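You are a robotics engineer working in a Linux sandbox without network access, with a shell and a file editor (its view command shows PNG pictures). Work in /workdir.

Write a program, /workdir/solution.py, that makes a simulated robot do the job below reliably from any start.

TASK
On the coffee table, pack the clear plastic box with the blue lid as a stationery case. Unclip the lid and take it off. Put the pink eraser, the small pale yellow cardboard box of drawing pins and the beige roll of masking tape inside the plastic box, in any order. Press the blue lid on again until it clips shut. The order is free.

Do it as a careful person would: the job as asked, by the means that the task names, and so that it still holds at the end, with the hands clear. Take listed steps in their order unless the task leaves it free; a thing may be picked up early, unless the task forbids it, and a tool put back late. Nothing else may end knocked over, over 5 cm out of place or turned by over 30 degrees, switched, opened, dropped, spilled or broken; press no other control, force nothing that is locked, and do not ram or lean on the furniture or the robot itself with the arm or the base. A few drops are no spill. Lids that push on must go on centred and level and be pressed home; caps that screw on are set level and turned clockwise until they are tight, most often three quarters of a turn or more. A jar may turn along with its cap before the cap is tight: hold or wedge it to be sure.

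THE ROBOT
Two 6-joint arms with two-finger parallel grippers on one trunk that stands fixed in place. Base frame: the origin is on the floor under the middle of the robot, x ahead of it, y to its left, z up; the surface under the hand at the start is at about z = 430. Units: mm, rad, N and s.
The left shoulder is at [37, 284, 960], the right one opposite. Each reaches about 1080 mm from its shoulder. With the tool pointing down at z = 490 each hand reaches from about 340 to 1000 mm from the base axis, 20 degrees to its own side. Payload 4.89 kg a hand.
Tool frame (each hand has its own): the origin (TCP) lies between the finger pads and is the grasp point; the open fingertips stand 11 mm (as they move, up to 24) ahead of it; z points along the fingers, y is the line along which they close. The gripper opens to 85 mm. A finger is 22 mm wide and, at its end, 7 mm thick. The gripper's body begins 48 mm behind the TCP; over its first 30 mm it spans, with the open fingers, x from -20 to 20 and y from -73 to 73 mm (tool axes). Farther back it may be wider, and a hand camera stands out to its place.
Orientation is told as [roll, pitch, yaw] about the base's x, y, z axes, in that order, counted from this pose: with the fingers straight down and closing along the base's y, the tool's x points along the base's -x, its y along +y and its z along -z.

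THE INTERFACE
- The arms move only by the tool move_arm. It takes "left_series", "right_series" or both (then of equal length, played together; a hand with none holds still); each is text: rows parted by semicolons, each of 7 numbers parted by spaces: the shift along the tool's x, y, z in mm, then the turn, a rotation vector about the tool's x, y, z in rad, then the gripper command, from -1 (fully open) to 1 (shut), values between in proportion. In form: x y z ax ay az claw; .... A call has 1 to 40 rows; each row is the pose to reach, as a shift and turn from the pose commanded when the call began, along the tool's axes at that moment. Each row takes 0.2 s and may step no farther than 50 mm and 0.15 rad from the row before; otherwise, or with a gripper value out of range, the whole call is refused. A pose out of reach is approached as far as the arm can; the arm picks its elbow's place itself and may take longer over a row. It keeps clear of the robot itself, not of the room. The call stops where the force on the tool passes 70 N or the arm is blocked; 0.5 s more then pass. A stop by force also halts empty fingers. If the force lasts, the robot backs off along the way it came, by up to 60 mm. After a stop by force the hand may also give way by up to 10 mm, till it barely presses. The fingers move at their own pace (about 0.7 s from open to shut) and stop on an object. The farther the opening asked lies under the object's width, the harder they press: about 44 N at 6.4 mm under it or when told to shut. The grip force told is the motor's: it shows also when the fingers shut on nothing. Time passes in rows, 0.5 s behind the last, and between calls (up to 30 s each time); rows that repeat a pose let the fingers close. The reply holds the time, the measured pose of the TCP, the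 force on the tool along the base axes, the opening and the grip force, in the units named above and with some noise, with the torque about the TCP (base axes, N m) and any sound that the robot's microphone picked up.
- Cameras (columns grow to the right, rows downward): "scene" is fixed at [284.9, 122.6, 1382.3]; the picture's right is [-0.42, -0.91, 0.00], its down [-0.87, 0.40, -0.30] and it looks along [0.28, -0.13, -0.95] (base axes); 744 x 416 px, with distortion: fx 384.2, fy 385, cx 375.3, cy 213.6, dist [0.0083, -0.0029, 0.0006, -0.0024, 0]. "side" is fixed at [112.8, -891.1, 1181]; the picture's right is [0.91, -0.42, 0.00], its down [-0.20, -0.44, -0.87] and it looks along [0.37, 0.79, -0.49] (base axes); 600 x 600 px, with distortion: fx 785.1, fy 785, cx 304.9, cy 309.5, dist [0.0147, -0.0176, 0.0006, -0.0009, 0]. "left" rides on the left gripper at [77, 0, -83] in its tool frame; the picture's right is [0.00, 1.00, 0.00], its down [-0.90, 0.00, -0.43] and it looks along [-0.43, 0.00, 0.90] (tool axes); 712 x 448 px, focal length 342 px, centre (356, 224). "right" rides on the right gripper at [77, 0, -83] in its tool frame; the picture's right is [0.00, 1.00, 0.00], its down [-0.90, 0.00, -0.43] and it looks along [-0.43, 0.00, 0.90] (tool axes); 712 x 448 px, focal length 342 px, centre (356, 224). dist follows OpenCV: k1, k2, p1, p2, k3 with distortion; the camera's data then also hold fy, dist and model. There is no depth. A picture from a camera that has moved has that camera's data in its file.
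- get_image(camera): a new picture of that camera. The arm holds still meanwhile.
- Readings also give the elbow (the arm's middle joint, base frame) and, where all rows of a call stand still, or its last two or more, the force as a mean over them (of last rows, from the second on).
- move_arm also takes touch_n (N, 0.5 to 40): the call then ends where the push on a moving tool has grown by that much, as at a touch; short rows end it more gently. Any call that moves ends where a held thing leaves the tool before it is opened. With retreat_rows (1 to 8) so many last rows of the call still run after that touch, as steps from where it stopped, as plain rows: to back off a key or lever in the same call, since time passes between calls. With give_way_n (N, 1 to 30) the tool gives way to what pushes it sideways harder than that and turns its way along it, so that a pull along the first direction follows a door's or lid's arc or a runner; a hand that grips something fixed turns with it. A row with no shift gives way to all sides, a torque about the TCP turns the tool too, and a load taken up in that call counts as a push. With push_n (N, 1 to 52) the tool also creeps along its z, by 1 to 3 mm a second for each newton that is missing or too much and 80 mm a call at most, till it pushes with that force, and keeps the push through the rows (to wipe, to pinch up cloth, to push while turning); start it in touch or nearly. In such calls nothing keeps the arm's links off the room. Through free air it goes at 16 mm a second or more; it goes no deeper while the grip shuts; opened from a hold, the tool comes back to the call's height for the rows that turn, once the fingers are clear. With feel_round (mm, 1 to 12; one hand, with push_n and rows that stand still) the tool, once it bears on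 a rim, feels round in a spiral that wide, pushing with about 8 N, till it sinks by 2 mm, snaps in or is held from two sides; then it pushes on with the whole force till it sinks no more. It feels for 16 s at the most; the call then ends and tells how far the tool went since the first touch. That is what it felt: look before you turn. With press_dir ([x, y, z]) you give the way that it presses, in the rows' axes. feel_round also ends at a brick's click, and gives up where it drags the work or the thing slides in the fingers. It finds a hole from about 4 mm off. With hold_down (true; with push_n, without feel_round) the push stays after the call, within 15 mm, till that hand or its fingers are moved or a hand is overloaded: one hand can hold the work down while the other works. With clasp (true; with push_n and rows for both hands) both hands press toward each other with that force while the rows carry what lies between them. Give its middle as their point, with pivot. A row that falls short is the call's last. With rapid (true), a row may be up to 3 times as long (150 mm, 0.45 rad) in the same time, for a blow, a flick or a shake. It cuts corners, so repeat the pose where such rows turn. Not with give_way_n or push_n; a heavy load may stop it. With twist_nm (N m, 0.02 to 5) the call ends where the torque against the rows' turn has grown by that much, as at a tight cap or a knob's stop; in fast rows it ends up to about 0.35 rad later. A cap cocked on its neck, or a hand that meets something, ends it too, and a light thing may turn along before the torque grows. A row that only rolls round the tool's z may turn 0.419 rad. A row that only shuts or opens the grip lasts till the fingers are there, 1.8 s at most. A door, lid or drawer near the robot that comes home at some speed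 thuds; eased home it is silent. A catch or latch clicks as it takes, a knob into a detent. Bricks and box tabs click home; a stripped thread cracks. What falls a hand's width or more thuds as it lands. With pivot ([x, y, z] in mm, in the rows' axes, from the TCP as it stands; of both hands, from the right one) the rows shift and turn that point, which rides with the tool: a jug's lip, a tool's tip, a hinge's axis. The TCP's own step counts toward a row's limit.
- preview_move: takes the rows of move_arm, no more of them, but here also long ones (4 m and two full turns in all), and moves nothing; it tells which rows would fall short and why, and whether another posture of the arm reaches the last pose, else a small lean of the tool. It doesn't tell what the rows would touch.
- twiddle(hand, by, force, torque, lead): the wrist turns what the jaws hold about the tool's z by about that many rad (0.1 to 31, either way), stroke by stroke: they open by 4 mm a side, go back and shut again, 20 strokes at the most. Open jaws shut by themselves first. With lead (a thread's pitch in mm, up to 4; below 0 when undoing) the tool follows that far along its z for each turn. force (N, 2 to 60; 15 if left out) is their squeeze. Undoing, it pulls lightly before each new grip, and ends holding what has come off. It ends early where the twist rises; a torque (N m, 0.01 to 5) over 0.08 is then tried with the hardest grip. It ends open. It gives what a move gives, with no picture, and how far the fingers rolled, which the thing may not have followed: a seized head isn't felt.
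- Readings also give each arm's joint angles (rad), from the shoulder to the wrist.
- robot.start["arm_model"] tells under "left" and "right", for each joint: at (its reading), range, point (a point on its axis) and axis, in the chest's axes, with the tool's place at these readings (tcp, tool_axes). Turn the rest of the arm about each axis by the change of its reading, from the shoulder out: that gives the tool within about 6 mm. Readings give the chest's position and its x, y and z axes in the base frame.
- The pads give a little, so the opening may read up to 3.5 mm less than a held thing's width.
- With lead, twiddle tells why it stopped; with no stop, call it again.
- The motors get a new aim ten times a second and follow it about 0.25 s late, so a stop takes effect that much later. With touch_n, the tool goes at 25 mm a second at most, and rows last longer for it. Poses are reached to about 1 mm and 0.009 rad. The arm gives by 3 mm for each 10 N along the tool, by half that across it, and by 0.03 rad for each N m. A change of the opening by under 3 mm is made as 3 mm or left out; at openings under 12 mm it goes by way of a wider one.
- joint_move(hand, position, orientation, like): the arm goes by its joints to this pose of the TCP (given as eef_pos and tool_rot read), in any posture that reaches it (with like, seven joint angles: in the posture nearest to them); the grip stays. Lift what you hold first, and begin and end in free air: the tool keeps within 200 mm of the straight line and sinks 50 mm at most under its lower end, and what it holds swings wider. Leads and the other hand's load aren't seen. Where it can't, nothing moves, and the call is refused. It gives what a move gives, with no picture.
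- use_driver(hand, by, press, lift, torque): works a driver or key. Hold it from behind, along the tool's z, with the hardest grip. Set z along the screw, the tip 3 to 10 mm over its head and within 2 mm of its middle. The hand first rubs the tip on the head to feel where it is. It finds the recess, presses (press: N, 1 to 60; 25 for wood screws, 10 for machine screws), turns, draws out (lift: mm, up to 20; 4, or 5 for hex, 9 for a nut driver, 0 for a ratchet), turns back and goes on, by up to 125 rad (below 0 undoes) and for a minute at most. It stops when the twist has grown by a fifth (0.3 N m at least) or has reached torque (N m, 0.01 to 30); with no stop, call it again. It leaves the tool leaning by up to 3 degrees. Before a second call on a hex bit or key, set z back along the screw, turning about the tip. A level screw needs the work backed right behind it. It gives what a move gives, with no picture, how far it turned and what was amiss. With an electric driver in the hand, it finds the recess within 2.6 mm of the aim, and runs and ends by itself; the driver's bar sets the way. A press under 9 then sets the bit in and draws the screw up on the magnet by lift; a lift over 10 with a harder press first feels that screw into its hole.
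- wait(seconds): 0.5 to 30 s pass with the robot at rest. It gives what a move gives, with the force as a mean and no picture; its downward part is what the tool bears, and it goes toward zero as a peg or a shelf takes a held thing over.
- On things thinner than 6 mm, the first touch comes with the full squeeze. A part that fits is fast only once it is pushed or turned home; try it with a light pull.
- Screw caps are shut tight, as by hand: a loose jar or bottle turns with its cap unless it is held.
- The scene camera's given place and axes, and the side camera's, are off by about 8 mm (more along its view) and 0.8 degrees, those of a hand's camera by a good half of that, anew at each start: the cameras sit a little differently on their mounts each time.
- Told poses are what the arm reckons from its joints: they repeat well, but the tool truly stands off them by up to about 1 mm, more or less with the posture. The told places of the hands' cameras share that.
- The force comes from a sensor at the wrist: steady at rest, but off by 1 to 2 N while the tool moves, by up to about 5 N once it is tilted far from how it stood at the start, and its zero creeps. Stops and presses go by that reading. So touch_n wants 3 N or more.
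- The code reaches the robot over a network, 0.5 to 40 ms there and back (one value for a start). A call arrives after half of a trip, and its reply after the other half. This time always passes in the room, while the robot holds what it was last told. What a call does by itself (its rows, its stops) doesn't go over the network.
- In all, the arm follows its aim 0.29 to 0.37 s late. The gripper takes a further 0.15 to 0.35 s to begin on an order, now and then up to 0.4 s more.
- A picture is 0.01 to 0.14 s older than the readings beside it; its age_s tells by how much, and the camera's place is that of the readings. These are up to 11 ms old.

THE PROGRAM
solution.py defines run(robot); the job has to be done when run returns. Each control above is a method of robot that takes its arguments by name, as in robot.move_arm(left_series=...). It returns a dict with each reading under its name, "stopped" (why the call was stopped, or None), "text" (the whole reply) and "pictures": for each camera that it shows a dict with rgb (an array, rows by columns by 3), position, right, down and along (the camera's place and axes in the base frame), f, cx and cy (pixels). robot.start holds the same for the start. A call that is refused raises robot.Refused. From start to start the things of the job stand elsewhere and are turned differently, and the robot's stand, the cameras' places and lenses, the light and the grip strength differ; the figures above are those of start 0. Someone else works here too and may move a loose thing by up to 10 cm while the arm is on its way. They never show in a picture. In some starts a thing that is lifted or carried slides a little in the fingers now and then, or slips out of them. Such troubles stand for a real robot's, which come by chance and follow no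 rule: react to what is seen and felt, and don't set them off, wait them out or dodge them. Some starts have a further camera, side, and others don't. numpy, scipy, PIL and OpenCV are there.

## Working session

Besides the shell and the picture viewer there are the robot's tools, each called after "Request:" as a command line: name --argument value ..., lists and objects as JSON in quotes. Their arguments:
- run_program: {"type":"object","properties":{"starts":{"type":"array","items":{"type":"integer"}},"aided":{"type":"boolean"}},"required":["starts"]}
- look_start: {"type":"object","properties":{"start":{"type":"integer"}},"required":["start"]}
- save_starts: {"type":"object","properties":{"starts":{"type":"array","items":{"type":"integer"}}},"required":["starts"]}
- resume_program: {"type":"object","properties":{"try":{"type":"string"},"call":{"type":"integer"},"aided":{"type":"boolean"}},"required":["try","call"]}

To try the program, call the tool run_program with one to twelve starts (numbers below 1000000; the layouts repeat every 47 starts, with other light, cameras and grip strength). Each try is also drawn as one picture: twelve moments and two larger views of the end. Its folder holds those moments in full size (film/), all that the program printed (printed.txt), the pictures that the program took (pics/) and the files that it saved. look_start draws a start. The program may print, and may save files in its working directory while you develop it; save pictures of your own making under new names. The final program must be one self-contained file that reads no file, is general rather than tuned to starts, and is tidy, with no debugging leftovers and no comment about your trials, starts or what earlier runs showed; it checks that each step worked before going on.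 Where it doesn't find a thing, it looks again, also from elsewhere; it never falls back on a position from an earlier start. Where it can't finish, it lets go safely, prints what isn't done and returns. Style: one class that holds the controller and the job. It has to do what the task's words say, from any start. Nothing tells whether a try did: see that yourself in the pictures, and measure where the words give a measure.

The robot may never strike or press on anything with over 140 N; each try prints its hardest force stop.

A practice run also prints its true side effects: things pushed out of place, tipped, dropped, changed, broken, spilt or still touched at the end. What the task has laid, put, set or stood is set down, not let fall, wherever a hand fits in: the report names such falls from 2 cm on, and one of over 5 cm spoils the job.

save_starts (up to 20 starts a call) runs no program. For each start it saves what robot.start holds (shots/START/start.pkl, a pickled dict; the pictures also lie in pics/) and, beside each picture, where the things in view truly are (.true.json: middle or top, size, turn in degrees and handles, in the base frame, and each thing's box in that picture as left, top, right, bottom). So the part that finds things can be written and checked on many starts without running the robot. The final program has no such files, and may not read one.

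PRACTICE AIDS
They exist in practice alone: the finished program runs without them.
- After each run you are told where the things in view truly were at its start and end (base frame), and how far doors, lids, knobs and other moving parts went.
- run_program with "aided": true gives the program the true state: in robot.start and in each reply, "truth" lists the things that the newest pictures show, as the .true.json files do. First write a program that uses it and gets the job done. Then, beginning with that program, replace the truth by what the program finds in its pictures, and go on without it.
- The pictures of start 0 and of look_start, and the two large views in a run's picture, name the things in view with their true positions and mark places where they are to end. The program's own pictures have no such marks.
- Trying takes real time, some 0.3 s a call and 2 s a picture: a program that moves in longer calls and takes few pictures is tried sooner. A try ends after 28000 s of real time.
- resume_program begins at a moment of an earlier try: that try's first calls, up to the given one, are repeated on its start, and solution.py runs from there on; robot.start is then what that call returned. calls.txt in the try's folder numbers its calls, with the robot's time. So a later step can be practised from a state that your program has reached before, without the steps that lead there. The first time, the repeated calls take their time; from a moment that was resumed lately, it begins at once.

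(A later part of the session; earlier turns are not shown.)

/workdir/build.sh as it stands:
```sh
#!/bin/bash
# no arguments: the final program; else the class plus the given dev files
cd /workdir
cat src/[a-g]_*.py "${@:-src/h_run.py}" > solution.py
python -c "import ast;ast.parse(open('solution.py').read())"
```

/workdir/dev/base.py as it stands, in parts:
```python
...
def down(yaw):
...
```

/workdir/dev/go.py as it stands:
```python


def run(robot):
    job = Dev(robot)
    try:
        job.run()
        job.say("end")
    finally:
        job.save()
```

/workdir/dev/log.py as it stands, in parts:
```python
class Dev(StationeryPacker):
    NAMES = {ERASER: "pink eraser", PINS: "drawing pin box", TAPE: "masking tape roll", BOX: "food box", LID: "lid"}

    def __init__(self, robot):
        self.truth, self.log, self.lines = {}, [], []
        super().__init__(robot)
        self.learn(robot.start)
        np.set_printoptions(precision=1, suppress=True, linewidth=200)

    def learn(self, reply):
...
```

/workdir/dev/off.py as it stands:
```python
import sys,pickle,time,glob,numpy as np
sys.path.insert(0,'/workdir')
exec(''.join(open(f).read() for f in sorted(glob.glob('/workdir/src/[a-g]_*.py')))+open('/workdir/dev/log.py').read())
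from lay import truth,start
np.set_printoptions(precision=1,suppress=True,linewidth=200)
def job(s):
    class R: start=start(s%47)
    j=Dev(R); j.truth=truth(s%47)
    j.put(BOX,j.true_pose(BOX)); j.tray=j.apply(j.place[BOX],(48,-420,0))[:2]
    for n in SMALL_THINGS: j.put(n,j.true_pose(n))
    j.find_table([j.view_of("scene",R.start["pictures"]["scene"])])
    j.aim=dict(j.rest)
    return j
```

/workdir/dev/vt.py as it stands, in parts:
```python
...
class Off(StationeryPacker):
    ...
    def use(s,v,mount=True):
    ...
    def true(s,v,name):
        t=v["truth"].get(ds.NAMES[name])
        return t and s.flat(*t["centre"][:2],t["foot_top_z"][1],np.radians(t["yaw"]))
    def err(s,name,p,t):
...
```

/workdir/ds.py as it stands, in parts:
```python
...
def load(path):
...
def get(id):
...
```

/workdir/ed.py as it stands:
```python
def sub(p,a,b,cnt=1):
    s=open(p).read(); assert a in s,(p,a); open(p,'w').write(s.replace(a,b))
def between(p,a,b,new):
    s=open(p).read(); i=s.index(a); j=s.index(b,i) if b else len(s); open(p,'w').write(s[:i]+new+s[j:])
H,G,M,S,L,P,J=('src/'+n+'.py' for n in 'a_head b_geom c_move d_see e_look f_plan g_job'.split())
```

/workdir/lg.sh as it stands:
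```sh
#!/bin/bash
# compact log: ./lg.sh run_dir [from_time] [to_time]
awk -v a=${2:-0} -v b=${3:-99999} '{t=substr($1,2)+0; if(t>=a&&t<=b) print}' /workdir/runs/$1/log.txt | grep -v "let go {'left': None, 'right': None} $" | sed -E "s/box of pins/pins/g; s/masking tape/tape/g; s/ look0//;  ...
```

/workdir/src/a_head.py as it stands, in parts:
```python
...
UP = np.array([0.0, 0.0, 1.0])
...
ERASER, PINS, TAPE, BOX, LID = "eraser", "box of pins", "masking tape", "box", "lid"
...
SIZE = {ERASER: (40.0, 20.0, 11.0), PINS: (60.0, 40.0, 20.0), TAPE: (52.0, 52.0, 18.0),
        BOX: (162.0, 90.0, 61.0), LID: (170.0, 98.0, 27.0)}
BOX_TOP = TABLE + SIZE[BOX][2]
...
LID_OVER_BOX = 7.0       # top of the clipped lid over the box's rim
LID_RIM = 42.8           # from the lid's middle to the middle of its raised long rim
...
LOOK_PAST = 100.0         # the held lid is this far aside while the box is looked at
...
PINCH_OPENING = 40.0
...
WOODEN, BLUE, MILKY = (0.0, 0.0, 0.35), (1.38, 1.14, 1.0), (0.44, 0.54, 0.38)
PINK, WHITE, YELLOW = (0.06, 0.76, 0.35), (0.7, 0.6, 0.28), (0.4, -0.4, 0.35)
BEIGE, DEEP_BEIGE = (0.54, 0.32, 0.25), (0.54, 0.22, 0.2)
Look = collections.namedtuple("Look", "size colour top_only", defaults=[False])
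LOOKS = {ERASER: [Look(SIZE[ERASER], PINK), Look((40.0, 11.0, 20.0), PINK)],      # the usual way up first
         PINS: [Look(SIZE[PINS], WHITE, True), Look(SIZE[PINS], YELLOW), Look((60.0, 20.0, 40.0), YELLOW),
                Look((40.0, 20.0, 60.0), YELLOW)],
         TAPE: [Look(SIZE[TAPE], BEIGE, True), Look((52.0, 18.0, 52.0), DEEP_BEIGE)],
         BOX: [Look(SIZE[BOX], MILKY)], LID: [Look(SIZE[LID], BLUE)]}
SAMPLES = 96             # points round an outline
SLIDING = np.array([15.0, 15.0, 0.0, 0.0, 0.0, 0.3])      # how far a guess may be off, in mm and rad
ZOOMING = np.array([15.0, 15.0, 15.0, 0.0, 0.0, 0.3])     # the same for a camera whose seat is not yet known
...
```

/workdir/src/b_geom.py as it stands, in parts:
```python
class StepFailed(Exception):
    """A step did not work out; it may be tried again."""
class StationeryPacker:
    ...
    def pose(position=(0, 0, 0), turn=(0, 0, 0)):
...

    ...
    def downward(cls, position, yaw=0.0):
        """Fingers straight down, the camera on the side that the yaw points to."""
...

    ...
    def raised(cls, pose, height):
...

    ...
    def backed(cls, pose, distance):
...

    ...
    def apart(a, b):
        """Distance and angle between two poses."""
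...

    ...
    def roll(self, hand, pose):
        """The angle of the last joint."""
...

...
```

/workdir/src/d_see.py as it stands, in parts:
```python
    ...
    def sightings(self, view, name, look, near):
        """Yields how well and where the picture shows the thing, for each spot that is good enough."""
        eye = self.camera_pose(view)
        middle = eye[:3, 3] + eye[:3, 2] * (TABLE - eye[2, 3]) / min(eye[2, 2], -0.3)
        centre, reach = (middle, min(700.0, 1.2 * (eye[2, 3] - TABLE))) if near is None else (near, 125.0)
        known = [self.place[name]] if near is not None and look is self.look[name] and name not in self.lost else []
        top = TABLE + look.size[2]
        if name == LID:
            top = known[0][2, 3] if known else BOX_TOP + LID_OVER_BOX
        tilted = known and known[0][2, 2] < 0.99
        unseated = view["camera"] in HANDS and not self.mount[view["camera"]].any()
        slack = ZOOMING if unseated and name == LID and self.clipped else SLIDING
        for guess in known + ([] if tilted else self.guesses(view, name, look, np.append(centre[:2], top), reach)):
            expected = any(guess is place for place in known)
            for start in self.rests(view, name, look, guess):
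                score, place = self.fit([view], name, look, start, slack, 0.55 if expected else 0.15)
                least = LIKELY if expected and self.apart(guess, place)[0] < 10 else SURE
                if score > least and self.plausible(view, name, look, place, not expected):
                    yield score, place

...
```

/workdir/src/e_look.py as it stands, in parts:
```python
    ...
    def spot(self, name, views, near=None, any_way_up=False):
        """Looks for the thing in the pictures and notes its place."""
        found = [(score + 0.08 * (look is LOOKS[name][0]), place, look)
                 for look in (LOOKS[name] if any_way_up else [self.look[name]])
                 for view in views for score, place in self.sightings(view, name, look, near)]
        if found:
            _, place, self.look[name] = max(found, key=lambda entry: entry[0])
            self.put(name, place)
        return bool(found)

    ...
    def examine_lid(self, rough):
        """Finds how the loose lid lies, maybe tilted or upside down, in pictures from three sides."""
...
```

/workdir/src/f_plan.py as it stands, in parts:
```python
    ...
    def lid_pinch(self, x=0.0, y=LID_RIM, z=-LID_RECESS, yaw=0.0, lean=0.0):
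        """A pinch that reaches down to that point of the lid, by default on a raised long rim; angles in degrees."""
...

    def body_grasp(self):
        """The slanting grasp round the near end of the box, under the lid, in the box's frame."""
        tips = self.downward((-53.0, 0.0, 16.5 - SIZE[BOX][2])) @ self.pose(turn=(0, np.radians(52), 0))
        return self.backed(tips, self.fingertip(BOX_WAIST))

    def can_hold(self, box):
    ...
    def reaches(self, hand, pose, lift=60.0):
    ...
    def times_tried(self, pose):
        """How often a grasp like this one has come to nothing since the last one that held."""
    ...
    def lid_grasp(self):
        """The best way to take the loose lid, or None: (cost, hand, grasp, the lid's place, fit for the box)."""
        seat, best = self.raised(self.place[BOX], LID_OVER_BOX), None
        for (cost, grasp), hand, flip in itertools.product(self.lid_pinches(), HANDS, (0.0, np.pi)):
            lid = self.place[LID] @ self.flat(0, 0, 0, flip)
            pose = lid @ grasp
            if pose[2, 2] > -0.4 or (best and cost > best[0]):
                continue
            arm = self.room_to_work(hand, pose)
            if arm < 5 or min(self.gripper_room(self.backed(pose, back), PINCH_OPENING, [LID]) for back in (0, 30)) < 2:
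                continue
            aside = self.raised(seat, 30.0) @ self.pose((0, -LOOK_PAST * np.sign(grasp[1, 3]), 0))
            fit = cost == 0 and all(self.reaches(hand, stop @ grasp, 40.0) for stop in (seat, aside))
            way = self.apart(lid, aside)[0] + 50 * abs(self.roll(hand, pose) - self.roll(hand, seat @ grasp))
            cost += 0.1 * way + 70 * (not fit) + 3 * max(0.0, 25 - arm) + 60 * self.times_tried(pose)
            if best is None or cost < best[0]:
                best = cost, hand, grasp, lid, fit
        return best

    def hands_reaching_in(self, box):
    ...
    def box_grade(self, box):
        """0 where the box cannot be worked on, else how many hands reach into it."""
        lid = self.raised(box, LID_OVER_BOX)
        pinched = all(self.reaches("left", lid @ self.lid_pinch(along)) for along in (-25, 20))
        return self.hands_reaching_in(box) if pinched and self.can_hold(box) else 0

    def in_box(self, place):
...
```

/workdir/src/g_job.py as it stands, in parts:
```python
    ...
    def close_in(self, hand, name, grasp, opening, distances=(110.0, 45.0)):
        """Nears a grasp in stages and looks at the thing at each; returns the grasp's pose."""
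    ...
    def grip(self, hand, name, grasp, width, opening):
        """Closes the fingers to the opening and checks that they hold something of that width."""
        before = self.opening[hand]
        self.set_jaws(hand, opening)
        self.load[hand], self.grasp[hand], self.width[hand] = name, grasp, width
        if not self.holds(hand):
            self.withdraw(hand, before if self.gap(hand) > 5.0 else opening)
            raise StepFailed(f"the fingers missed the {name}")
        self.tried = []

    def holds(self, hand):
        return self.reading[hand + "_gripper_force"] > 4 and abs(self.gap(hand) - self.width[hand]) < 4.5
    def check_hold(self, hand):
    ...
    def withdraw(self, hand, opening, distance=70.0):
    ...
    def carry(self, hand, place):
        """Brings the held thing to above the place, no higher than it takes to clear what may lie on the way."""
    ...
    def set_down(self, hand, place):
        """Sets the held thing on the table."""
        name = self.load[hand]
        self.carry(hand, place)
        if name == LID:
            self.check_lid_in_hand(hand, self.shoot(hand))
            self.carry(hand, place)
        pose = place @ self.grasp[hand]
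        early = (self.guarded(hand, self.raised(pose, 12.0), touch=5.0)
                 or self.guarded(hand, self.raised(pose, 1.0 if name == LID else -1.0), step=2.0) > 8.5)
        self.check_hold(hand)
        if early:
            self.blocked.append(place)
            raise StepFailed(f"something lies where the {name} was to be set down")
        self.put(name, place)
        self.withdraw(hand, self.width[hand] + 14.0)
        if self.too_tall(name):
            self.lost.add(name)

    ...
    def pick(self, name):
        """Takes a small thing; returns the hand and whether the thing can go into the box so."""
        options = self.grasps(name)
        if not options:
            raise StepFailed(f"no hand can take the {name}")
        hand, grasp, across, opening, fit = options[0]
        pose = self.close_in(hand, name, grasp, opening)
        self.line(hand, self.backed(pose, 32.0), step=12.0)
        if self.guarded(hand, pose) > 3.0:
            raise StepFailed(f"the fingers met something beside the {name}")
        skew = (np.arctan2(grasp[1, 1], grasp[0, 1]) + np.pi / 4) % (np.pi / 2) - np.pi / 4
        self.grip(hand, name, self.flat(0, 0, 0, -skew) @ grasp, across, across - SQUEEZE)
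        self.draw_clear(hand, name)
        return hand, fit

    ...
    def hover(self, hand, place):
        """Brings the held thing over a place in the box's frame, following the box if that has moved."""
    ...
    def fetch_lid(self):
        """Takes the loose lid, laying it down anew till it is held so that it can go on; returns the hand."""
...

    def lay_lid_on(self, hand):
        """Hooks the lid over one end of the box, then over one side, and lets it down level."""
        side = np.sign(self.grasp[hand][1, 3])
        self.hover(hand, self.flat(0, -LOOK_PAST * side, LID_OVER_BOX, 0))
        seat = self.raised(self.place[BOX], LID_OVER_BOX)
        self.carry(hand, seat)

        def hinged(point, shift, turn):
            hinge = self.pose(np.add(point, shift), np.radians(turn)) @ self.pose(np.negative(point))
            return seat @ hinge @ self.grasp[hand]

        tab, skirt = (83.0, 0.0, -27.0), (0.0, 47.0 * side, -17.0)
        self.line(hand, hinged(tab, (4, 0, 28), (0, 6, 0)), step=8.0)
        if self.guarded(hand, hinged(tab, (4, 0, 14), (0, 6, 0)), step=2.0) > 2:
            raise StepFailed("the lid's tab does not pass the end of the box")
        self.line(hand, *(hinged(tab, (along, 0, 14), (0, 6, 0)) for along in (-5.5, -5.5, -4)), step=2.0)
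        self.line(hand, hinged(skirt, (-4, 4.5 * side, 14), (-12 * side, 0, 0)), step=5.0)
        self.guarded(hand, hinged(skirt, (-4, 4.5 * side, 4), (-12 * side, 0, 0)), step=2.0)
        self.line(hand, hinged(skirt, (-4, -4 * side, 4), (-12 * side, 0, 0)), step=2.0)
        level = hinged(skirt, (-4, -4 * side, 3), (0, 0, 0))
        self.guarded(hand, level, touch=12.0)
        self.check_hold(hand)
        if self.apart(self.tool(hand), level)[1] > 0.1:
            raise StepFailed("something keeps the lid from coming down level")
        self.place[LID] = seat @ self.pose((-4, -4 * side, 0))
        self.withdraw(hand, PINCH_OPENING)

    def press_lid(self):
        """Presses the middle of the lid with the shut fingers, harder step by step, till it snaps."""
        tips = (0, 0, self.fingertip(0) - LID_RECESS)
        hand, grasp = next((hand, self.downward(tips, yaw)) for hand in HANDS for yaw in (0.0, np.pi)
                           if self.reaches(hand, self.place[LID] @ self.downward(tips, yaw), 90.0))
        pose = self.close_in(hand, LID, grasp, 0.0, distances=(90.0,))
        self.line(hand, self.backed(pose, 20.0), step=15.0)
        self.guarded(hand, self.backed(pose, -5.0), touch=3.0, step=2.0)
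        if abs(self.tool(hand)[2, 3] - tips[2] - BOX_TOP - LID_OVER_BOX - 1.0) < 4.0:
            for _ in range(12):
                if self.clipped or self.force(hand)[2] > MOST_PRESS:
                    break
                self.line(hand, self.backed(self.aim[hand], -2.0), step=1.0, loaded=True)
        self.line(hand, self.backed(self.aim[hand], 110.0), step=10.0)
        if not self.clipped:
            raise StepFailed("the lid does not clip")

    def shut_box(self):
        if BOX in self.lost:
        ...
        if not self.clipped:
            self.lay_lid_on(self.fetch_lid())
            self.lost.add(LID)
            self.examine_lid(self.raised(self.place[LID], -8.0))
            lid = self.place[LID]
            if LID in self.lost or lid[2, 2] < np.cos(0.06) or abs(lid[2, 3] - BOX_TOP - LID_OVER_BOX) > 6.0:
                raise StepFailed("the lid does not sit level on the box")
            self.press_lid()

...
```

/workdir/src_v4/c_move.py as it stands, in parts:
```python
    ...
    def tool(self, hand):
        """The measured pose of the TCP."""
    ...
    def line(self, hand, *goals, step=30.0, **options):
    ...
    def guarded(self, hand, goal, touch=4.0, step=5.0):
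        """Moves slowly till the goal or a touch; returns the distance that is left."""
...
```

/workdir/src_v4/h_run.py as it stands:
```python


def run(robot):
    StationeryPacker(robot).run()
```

```bash
cd /workdir && cat > /tmp/x.py <<'EOF'
from ed import *
sub(P,'''    def body_grasp(self):''','''    def lid_way(self, grasp):
        """The lid's places in the box's frame as it is brought aside, hooked over one end and one side, and let down."""
        side = np.sign(grasp[1, 3])
        tab, skirt = np.array([83.0, 0.0, -27.0]), np.array([0.0, 47.0 * side, -17.0])
        stops = [(tab, (0, -LOOK_PAST * side, 28), (0, 0, 0)), (tab, (0, 0, 28), (0, 0, 0))]
        stops += [(tab, (x, 0, z), (0, 6, 0)) for x, z in ((4, 28), (4, 14), (-5.5, 14), (-4, 14))]
        stops += [(skirt, (-4, y * side, z), (-tilt * side, 0, 0))
                  for y, z, tilt in ((4.5, 14, 12), (4.5, 4, 12), (-4, 4, 12), (-4, 3, 0))]
        return [self.pose(hinge + shift + LID_OVER_BOX * UP, np.radians(turn)) @ self.pose(-hinge)
                for hinge, shift, turn in stops]

    def can_lay_lid(self, hand, grasp, box):
        return all(self.reaches(hand, box @ place @ grasp, 30.0) for place in self.lid_way(grasp))

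    def body_grasp(self):''')
sub(P,'''            aside = self.raised(seat, 30.0) @ self.pose((0, -LOOK_PAST * np.sign(grasp[1, 3]), 0))
            fit = cost == 0 and all(self.reaches(hand, stop @ grasp, 40.0) for stop in (seat, aside))
            way = self.apart(lid, aside)[0] + 50 * abs(self.roll(hand, pose) - self.roll(hand, seat @ grasp))
            cost += 0.1 * way + 70 * (not fit) + 3 * max(0.0, 25 - arm) + 60 * self.times_tried(pose)
''','''            fit = cost == 0 and self.can_lay_lid(hand, grasp, box)
            goal = box @ self.lid_way(grasp)[0]
            way = self.apart(lid, goal)[0] + 50 * abs(self.roll(hand, pose) - self.roll(hand, goal @ grasp))
            mislaid = sum(by == hand and self.apart(old, grasp)[0] < 20 for by, old in self.mislaid)
            cost += (0.1 * way + (20 * min(mislaid, 2) if fit else 90) + 3 * max(0.0, 25 - arm)
                     + 60 * self.times_tried(pose))
''')
sub(P,'''        seat, best = self.raised(self.place[BOX], LID_OVER_BOX), None
''','''        box, best = self.place[BOX], None
''')
sub(P,'''        return self.hands_reaching_in(box) if pinched and self.can_hold(box) else 0
''','''        laid = any(self.can_lay_lid(hand, self.lid_pinch(y=y, yaw=yaw), box)
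                   for hand in HANDS for y in (LID_RIM, -LID_RIM) for yaw in (0, 180))
        return self.hands_reaching_in(box) if pinched and laid and self.can_hold(box) else 0
''')
sub(H,'''        self.tried = []
''','''        self.tried = []
        self.mislaid = []
''')
between(J,'    def lay_lid_on(self','    def press_lid(','''    def lay_lid_on(self, hand):
        """Hooks the lid over one end of the box, then over one side, and lets it down level.

        The box is light: drawn against it, the lid slides it into line.
        """
        aside, above, *way = self.lid_way(self.grasp[hand])
        self.hover(hand, aside)
        self.carry(hand, self.place[BOX] @ above)
        over_end, past_end, drawn, eased, over_side, past_side, snug, level = (
            self.place[BOX] @ place @ self.grasp[hand] for place in way)
        self.line(hand, over_end, step=8.0)
        if self.guarded(hand, past_end, step=2.0) > 2:
            raise StepFailed("the lid's tab does not pass the end of the box")
        self.line(hand, drawn, drawn, eased, step=2.0)
        self.line(hand, over_side, step=5.0)
        self.guarded(hand, past_side, step=2.0)
        self.line(hand, snug, step=2.0)
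        self.guarded(hand, level, touch=12.0)
        self.check_hold(hand)
        if self.apart(self.tool(hand), level)[1] > 0.1:
            raise StepFailed("something keeps the lid from coming down level")
        self.place[LID] = self.place[BOX] @ way[-1]
        self.withdraw(hand, PINCH_OPENING)

''')
sub(J,'''            self.lay_lid_on(self.fetch_lid())
            self.lost.add(LID)
            self.examine_lid(self.raised(self.place[LID], -8.0))
            lid = self.place[LID]
            if LID in self.lost or lid[2, 2] < np.cos(0.06) or abs(lid[2, 3] - BOX_TOP - LID_OVER_BOX) > 6.0:
''','''            hand = self.fetch_lid()
            self.lay_lid_on(hand)
            self.lost.add(LID)
            self.examine_lid(self.raised(self.place[LID], -11.0))
            lid = self.place[LID]
            if LID in self.lost or lid[2, 2] < np.cos(0.06) or abs(lid[2, 3] - BOX_TOP - LID_OVER_BOX) > 6.0:
                self.mislaid.append((hand, self.grasp[hand]))
''')
sub(J,'''        hand, grasp = next((hand, self.downward(tips, yaw)) for hand in HANDS for yaw in (0.0, np.pi)
                           if self.reaches(hand, self.place[LID] @ self.downward(tips, yaw), 90.0))
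''','''        ways = itertools.product(HANDS, (self.downward(tips, yaw) for yaw in (0.0, np.pi)))
        ways = [(hand, grasp) for hand, grasp in ways if self.reaches(hand, self.place[LID] @ grasp, 90.0)]
        if not ways:
            raise StepFailed("no hand reaches the middle of the lid")
        hand, grasp = ways[0]
''')
EOF
python /tmp/x.py; cd dev; (python p1.py 0 > /tmp/a0 2>&1 & python p1.py 1 > /tmp/a1 2>&1; wait); cat /tmp/a0 /tmp/a1 | sort -n | sed -E 's/views .*\)\] shift/shift/; s/body room [-0-9 ]*//; s/ +/ /g' | cut -c1-130; cd ..; grep -h "out of reach" -B3 -A2 runs/034_start82/log.txt | cut -c1-190
```

```text
 ~~~~~~~~~~~~~~~~^^^^^^^^
 ~~~~~~~~~~~~~~~~^^^^^^^^
 t1=time.time(); p=j.place_for_load("left"); t1=time.time()-t1
 t1=time.time(); p=j.place_for_load("left"); t1=time.time()-t1
 File "/workdir/dev/p1.py", line 15, in <module>
 File "/workdir/dev/p1.py", line 15, in <module>
 File "<string>", line 1086, in cost_of_taking
 File "<string>", line 1086, in cost_of_taking
 File "<string>", line 1121, in place_for_load
 File "<string>", line 1121, in place_for_load
 File "<string>", line 960, in lid_grasp
 File "<string>", line 960, in lid_grasp
AttributeError: 'Dev' object has no attribute 'mislaid'
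AttributeError: 'Dev' object has no attribute 'mislaid'
Traceback (most recent call last):
Traceback (most recent call last):
t278 grip left lid gap 12.1 38.5
t282 lid in hand v37 changed by 0.0 0.000 [588.7 -45.2 532.3] None None None
t282   spot box v37 watch_box [0.91, 0.68] [ 662.4 -115.9  491. ] look0 
t294    left hand out of reach, approached as far as the arm can: row 4 (row 4: joint 3 at its end (1 is at the shoulder); short by 3.0 mm and 0.0 rad)
t318 examined True v40 [ 654.8 -117.1  500.2] tilt 0.6 
t328   spot lid v41 confirm:lid [0.98, 0.8] [ 655.1 -117.1  500.2] look0 Traceback (most recent call last):
  File "/tmp/x.py", line 36, in <module>
    sub(H,'''        self.tried = []
    ~~~^^^^^^^^^^^^^^^^^^^^^^^^^^^^^
    ''','''        self.tried = []
    ^^^^^^^^^^^^^^^^^^^^^^^^^^^^^^
            self.mislaid = []
            ^^^^^^^^^^^^^^^^^
    ''')
    ^^^^
  File "/workdir/ed.py", line 2, in sub
    s=open(p).read(); assert a in s,(p,a); open(p,'w').write(s.replace(a,b))
                             ^^^^^^
AssertionError: ('src/a_head.py', '        self.tried = []\n')
```

```bash
cd /workdir && python - <<'EOF'
s=open('/tmp/x.py').read()
i=s.index("sub(H,'''        self.tried")
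s="from ed import *\n"+s[i:].replace("sub(H,","sub(G,",1).replace("self.raised(self.place[LID], -11.0)","self.raised(self.place[LID], -8.0)")
open('/tmp/x.py','w').write(s)
EOF
python /tmp/x.py; cd dev; (python p1.py 0 > /tmp/a0 2>&1 & python p1.py 1 > /tmp/a1 2>&1; wait); cat /tmp/a0 /tmp/a1 | sort -n | sed -E 's/views .*\)\] shift/shift/; s/body room [-0-9 ]*//; s/ +/ /g; s/shift \[0. 0.\] right way \[\]//' | cut -c1-130
```

```text
0  lid [ -75. -135.] y-0 edge 45 room 38 way 11 l | l | r | r 4.2s
1  lid [ 60. -135.] y0 edge 76 room 41 way 10 l | l | l | r 1.1s
2  lid [ 60. 150.] y-0 edge 143 room 56 way 11 r | r | r | r 3.1s
3  lid [-15. 150.] y-0 edge 84 room 47 way 9 r | r | r | r 1.7s
4  lid [120. 150.] y-0 edge 98 room 55 way 15 r | r | r | l 3.4s
5  lid [ 0. 150.] y-0 edge 129 room 56 way 9 r | l | r | r 2.8s
6  lid [-45. 150.] y-0 edge 162 room 49 way 10 r | l | l | l 3.3s
7  lid [ 30. 135.] y-0 edge 36 room 38 way 9 r | l | r | l 2.6s
8 shift [-30. 0.] right way [] lid [-60. 150.] y-0 edge 90 room 56 way 11 r | r | r | r 2.2s
9 shift [-75. -90.] right way [] lid [-45. 255.] y90 edge 70 room 46 way 24 r | l | r | l REGRASP 2.6s
10 shift [0. 0.] right way ['eraser'] lid [ 0. -135.] y-0 edge 76 room 41 way 8 l | l | r 2.7s
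11  lid [-135. 225.] y-0 edge 62 room 53 way 20 r | l | r | l 3.7s
12 shift [0. 0.] left way [] lid [-75. 135.] y-0 edge 23 room 36 way 11 r | l | l | r 2.8s
13  lid [ 0. 150.] y-0 edge 115 room 56 way 9 r | r | r | l 2.3s
14  lid [ 0. -135.] y-0 edge 67 room 41 way 8 l | l | r | l 3.2s
15  lid [-15. 150.] y-0 edge 115 room 56 way 9 l | l | r | r 3.1s
16  lid [-15. 135.] y-0 edge 61 room 41 way 8 l | l | l | l 1.9s
17  lid [ 120. -150.] y-0 edge 42 room 55 way 15 l | l | r | l 2.4s
18  lid [-150. 150.] y-0 edge 115 room 46 way 17 r | r | l REGRASP | r 4.6s
19  lid [ 90. 150.] y-0 edge 81 room 54 way 13 r | l | r | r 2.7s
20  lid [ 15. 135.] y-0 edge 162 room 32 way 8 l | l | r | r 3.3s
21  lid [ -75. -150.] y-0 edge 75 room 56 way 12 r | l | r | r 2.1s
22  lid [-15. 150.] y-0 edge 120 room 56 way 9 l | l | l | r 3.1s
23  lid [ 15. -135.] y-0 edge 87 room 41 way 8 l | l | r | l 1.7s
24 shift [0. 0.] right way ['masking tape'] lid [ 60. 150.] y-0 edge 101 room 56 way 11 r | r | l 1.9s
25  lid [-15. 150.] y-0 edge 158 room 56 way 9 l | l | l | l 2.7s
26  lid [ 45. -135.] y-0 edge 82 room 41 way 9 r | r | r | l REGRASP 3.3s
27  lid [ 90. 150.] y-0 edge 121 room 53 way 13 r | r | r | r 2.2s
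28  lid [-90. 150.] y-0 edge 93 room 56 way 12 r | l | r | r 1.2s
29 shift [-15. 0.] left way [] lid [ 90. -135.] y-0 edge 90 room 41 way 12 l | l | l | r REGRASP 1.0s
30  lid [-30. 150.] y-0 edge 132 room 56 way 27 l | l | r REGRASP | l 3.5s
31  lid [ 15. 150.] y-0 edge 97 room 56 way 9 l | l | l | r REGRASP 2.4s
32 shift [0. 0.] right way ['box of pins'] lid [ 0. 150.] y-0 edge 151 room 56 way 9 r | l | r 4.1s
33  lid [ 15. 150.] y-0 edge 101 room 53 way 9 r | l | r | r 2.0s
34  lid [-90. 150.] y0 edge 112 room 56 way 13 r | l | r | r 3.8s
35  lid [ 75. 135.] y-0 edge 143 room 40 way 11 r | l | r | r 2.2s
36 shift [-75. 45.] right way ['box of pins'] lid [-90. 135.] y-0 edge 79 room 41 way 27 r | r | r 2.9s
37 shift [0. 0.] right way ['box of pins'] lid [ 0. 150.] y-0 edge 152 room 56 way 9 r | l | r 3.3s
38  lid [-60. 135.] y-0 edge 21 room 41 way 10 r | l | l | l 3.4s
39  lid [ 90. 150.] y-0 edge 95 room 56 way 13 r | r | r | l 4.3s
40  lid [ 15. -135.] y-0 edge 78 room 40 way 8 l | l | l | l 1.8s
41  lid [ 0. 150.] y-0 edge 98 room 53 way 9 r | l | r REGRASP | l 0.9s
42  lid [ 15. 150.] y-0 edge 58 room 50 way 9 l | l | r | l 1.2s
43 shift [0. 0.] right way ['masking tape'] lid [-15. 135.] y-0 edge 83 room 41 way 8 l | r | r 1.4s
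44  lid [-60. 135.] y-0 edge 61 room 41 way 10 r | l | r | r 1.6s
45  lid [ 75. 150.] y-0 edge 95 room 48 way 12 r | r | r | r 1.3s
46 shift [0. 0.] left way [] lid [ 0. -135.] y-0 edge 69 room 41 way 8 l | l | r | l 3.6s
```

```bash
cd /workdir && ./lg.sh 034_start78 190 420 | grep -v "check_neigh\|spot box" | cut -c1-130 | head -48; echo; ./lg.sh 034_start74 | grep -B6 -A8 "met something" | grep -v "check_neigh" | cut -c1-120; echo; ./lg.sh 034_start81 | grep "lid in hand\|let go\|stopped\|heard\|examined\|grip.*lid\|lid grasp" | cut -c1-120
```

```text
t199 STEP pack eraser
t206 spot eraser v29 confirm [0.92, 0.91] [737.6 -128. 441. ] 
t209 spot eraser v30 confirm [0.87, 0.87] [737.6 -127.6 441. ] 
t214 grip left eraser gap 19.0 9.4
t216 stopped in row 9 (left hand): the held thing left the tool
t216 let go {'left': 'eraser', 'right': None} the eraser slipped out of the fingers
t226 spot eraser v32 search [0.93] [740.6 -74.3 441. ] 
t230 spot eraser v33 search [0.9] [740.1 -73.7 441. ] 
t233 spot eraser v34 confirm [0.91, 0.91] [739.8 -73.7 441. ] 
t236 spot eraser v35 confirm [0.87, 0.87] [739.9 -73.5 441. ] 
t241 grip left eraser gap 19.0 9.4
t252 touch in put_in left left 1.1 [690.7 75.8 462.9]
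t258 spot eraser v37 spot_in_box [0.96] [697.5 82. 445. ] 
t258 STEP pack pins
t266 spot pins v38 confirm [0.98, 0.98] [542.6 -15.7 450. ] 
t269 spot pins v39 confirm [0.94, 0.94] [542.3 -16.1 450. ] 
t274 grip right pins gap 59.2 7.8
t274 set down pins [0. -120.]
t294 touch in set_down right left 10.6 [748.2 -36.3 466.3]
t294 let go {'left': None, 'right': 'pins'} something lies where the pins was to be set down
t294 set down pins [-150. 90.]
t304 touch in set_down right left 10.8 [493.5 4.8 466.4]
t304 let go {'left': None, 'right': 'pins'} something lies where the pins was to be set down
t304 set down pins [-165. -30.]
t308 stopped in row 8 (right hand): the held thing left the tool
t308 let go {'left': None, 'right': 'pins'} the pins slipped out of the fingers
t318 spot pins v41 search [0.98] [519.8 -28.5 450. ] 
t321 spot pins v42 search [0.98] [520.1 -28.2 450. ] 
t326 spot pins v43 confirm [0.98, 0.98] [519.9 -28.6 450. ] 
t329 spot pins v44 confirm [0.97, 0.97] [519.7 -29.1 450. ] 
t334 grip right pins gap 39.4 9.9
t347 touch in put_in right left 5.2 [673.9 59.5 468.6]
t353 spot pins v46 spot_in_box [0.62] [675.3 59. 454. ] 
t353 STEP shut_box
t356 spot lid v47 inspect [0.96, 0.96] [574. 168.5 457. ] 
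t356 lid grasp left long lean 0 fit True cost 10
t365 spot lid v48 confirm [0.97, 0.97] [573.8 168.9 457. ] 
t367 spot lid v49 confirm [0.93, 0.89] [573.5 168.5 457. ] 
t372 touch in pinch_lid left left 8.9 [603.5 138. 474.9]
t375 grip left lid gap 11.9 34.7
t378 lid in hand v50 changed by 0.0 0.000 [591.5 119.2 531.5] None None None
t389 stopped in row 1 (left hand): the held thing left the tool
t389 touch in lay_lid_on left left 10.6 [699.2 7. 532.6]
t393 let go {'left': 'lid', 'right': None} the lid slipped out of the fingers
t415 examined True v54 [671.6 33. 503.3] tilt 11.0 
t415 lid grasp left long lean 0 fit True cost 9
t420 spot lid v55 confirm [0.98] [671.7 32.6 503.3] 

t144 spot tape v22 confirm [0.91, 0.91] [403.5 34.6 448. ] 
t147 touch in pick right left 10.3 [403.8 34.9 464.7]
t147 let go {'left': None, 'right': None} the fingers met something beside the tape
t158 spot tape v23 confirm [0.97] [378.1 81.8 448. ] 
t159 spot tape v24 confirm [0.97, 0.97] [378.1 81.8 448. ] 
t159 let go {'left': None, 'right': None} the tape has moved
t167 spot tape v25 confirm [0.9, 0.9] [378.8 81.5 448. ] 
t170 spot tape v26 confirm [0.94, 0.93] [378. 81.5 448. ] 

t104 grip left lid gap 12.1 41.8
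t107 heard: pop
t120 lid in hand v18 changed by 0.0 0.000 [557.1 -128.7 532.1] None None None
t241 lid grasp right long lean 0 fit True cost 12
t255 grip right lid gap 12.1 42.3
t257 stopped in row 6 (right hand): the held thing left the tool
t257 let go {'left': None, 'right': 'lid'} the lid slipped out of the fingers
t289 examined True v38 [582.2 -128.7 458. ] tilt 1.0 
t289 lid grasp right long lean 0 fit True cost 11
t311 grip right lid gap 12.1 41.3
t312 stopped in row 7 (right hand): the held thing left the tool
t312 let go {'left': None, 'right': 'lid'} the lid slipped out of the fingers
t344 examined True v44 [588.5 -119. 458.1] tilt 0.4 
t344 lid grasp left long lean 0 fit True cost 24
t362 grip left lid gap 12.1 41.7
t368 stopped in row 29 (left hand): the held thing left the tool
t368 let go {'left': 'lid', 'right': None} the lid slipped out of the fingers
t390 examined True v50 [586.6 -6. 482.8] tilt 18.4 
t390 lid grasp right long lean 0 fit True cost 13
t413 grip right lid gap 12.1 42.1
t418 lid in hand v53 changed by 0.0 0.000 [604.1 -44.5 531.4] None None None
t462 examined True v56 [701.6 -50.3 499.4] tilt 0.6 
t482 heard: snap
```

```bash
cd /workdir && cat > /tmp/x.py <<'EOF'
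from ed import *
sub(J,'''        """Sets the held thing on the table."""
''','''        """Sets the held thing on the table.

        An early touch is first taken for an obstacle; at the next place, for a slide in the fingers.
        """
''')
sub(J,'''        early = (self.guarded(hand, self.raised(pose, 12.0), touch=5.0)
                 or self.guarded(hand, self.raised(pose, 1.0 if name == LID else -1.0), step=2.0) > 8.5)
        self.check_hold(hand)
        if early:
''','''        if not self.guarded(hand, self.raised(pose, 12.0), touch=5.0):
            self.guarded(hand, self.raised(pose, 1.0 if name == LID else -1.0), step=2.0)
        self.check_hold(hand)
        if self.tool(hand)[2, 3] - pose[2, 3] > (16.0 if self.blocked else 8.5):
''')
between(H,'LOOKS = {','SAMPLES =','''LOOKS = {ERASER: [Look(SIZE[ERASER], PINK), Look((40.0, 11.0, 20.0), PINK)],      # the usual way up first
         PINS: [Look(SIZE[PINS], WHITE, True), Look(SIZE[PINS], YELLOW),
                *(Look(size, YELLOW, top_only) for size in ((60.0, 20.0, 40.0), (40.0, 20.0, 60.0))
                  for top_only in (False, True))],
         TAPE: [Look(SIZE[TAPE], BEIGE, True), Look((52.0, 18.0, 52.0), DEEP_BEIGE)],
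         BOX: [Look(SIZE[BOX], MILKY)], LID: [Look(SIZE[LID], BLUE)]}
''')
sub(L,'''                 for look in (LOOKS[name] if any_way_up else [self.look[name]])
''','''                 for look in LOOKS[name] if any_way_up or look.size == self.look[name].size
''')
sub(S,'''        known = [self.place[name]] if near is not None and look is self.look[name] and name not in self.lost else []
''','''        tracked = near is not None and name not in self.lost and look.size == self.look[name].size
        known = [self.place[name]] if tracked else []
''')
EOF
python /tmp/x.py; cd dev; cat > v17.py <<'EOF'
from vt import *
import glob,sys
j=Off(); part=int(sys.argv[1]); t0=time.time(); n=0
old=[LOOKS[PINS][k] for k in (0,1,2,4)]
for path in sorted(glob.glob("/workdir/runs/03[123]_start*/views.pkl"))[part::2]:
    for v in ds.load(path):
        st=v["stack"][:3]
        if v["camera"]=="scene" or v.get("load"): continue
        t=v["truth"].get("drawing pin box")
        conf="confirm:box of pins" in st; srch="search:box of pins" in st
        if not (conf or (srch and np.random.rand()<0.35)): continue
        view=j.use(v); j.tray=v["tray"]; j.lost=set(v["lost"]); j.look[PINS]=old[v["look"][PINS]]; n+=1
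        ok=j.spot(PINS,[view],v["place"][PINS][:3,3] if conf else None,any_way_up=srch)
        p=j.place[PINS][:3,3]
        good=ok and t and np.linalg.norm(p[:2]-t["centre"][:2])<6 and abs(p[2]-t["foot_top_z"][1])<4
        if (conf and (v["look"][PINS]>1 or not good)) or (ok and t and not good):
            print(v["id"],"confirm" if conf else "search",ok,"GOOD" if good else "--",LOOKS[PINS].index(j.look[PINS]),p,t and (t["centre"][:2],t["foot_top_z"]))
        v.pop("rgb")
    if time.time()-t0>500: break
print(n,"views",(time.time()-t0)/n)
EOF
(python v17.py 0 > /tmp/a0 2>&1 & python v17.py 1 > /tmp/a1 2>&1; wait); cat /tmp/a0 /tmp/a1
```

```text
031_start2:178 search True -- 4 [ 680.9 -151.7  490. ] ([684.0, -146.0], [430.0, 490.0])
032_start68:43 confirm False -- 0 [416.9  95.9 450. ] ([501.0, 123.0], [430.0, 450.0])
032_start68:53 confirm True GOOD 5 [589.1 116.1 490. ] ([588.0, 117.0], [430.0, 490.0])
032_start68:60 confirm True GOOD 5 [589.7 115.1 490. ] ([588.0, 117.0], [430.0, 490.0])
032_start68:61 confirm True GOOD 4 [588.5 116.  490. ] ([588.0, 117.0], [430.0, 490.0])
033_start33:44 search True -- 3 [811.2 -14.4 474. ] ([809.0, -21.0], [434.0, 498.0])
033_start33:49 search True -- 3 [803.6 -23.1 474. ] ([809.0, -21.0], [434.0, 498.0])
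87 views 0.6965825146642225
031_start62:42 confirm True -- 1 [785.6 -36.8 450. ] None
031_start62:43 confirm True -- 1 [785.7 -36.6 450. ] None
032_start61:72 confirm True GOOD 3 [680.  150.3 470. ] ([679.0, 150.0], [430.0, 470.0])
032_start61:74 search True -- 5 [672.1 148.  490. ] ([679.0, 150.0], [430.0, 470.0])
032_start61:80 confirm True GOOD 2 [678.5 149.9 470. ] ([679.0, 150.0], [430.0, 470.0])
032_start61:81 confirm True GOOD 3 [679.3 149.2 470. ] ([679.0, 150.0], [430.0, 470.0])
032_start61:82 confirm True GOOD 2 [611.8 145.6 470. ] ([611.0, 146.0], [430.0, 470.0])
032_start61:83 confirm True GOOD 3 [610.6 144.5 470. ] ([611.0, 146.0], [430.0, 470.0])
033_start2:60 confirm True GOOD 5 [ 680.3 -149.7  490. ] ([682.0, -150.0], [430.0, 490.0])
033_start2:61 confirm False -- 4 [ 681.4 -151.1  490. ] ([682.0, -150.0], [430.0, 490.0])
033_start2:65 confirm True GOOD 5 [ 681.2 -148.9  490. ] ([682.0, -150.0], [430.0, 490.0])
033_start2:72 confirm True GOOD 5 [ 680.3 -149.4  490. ] ([682.0, -150.0], [430.0, 490.0])
033_start2:73 confirm False -- 4 [ 681.5 -150.7  490. ] ([682.0, -150.0], [430.0, 490.0])
033_start2:77 confirm True GOOD 5 [ 680.6 -149.2  490. ] ([682.0, -150.0], [430.0, 490.0])
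033_start2:84 confirm True GOOD 5 [ 679.9 -149.   490. ] ([682.0, -150.0], [430.0, 490.0])
033_start2:85 confirm False -- 4 [ 681.1 -150.3  490. ] ([682.0, -150.0], [430.0, 490.0])
033_start2:89 confirm True GOOD 5 [ 680.3 -148.4  490. ] ([682.0, -150.0], [430.0, 490.0])
033_start2:90 confirm True GOOD 4 [ 681.7 -149.6  490. ] ([682.0, -150.0], [430.0, 490.0])
033_start2:91 confirm True GOOD 5 [ 680.7 -149.1  490. ] ([682.0, -150.0], [430.0, 490.0])
46 views 0.5199477361596149
```

```bash
cd /workdir && cat > /tmp/x.py <<'EOF'
from ed import *
sub(J,'''        pose = self.close_in(hand, name, grasp, opening)
        self.line(hand, self.backed(pose, 32.0), step=12.0)
''','''        clear = max(32.0, self.look[name].size[2] + 12.0)
        pose = self.close_in(hand, name, grasp, opening, (clear + 78.0, clear + 13.0))
        self.line(hand, self.backed(pose, clear), step=12.0)
''')
EOF
python /tmp/x.py; cd dev; timeout 550 python mock.py 3 2>&1 | tail -3; cd ..; ./build.sh dev/log.py dev/go.py && echo built
```

```text
3 t221 pictures 41 clipped True {'masking tape': array([-14.,   0., -39.]), 'eraser': array([ 44.,  -0., -46.]), 'box of pins': array([ 15.,   0., -37.])} box moved 0
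built
```

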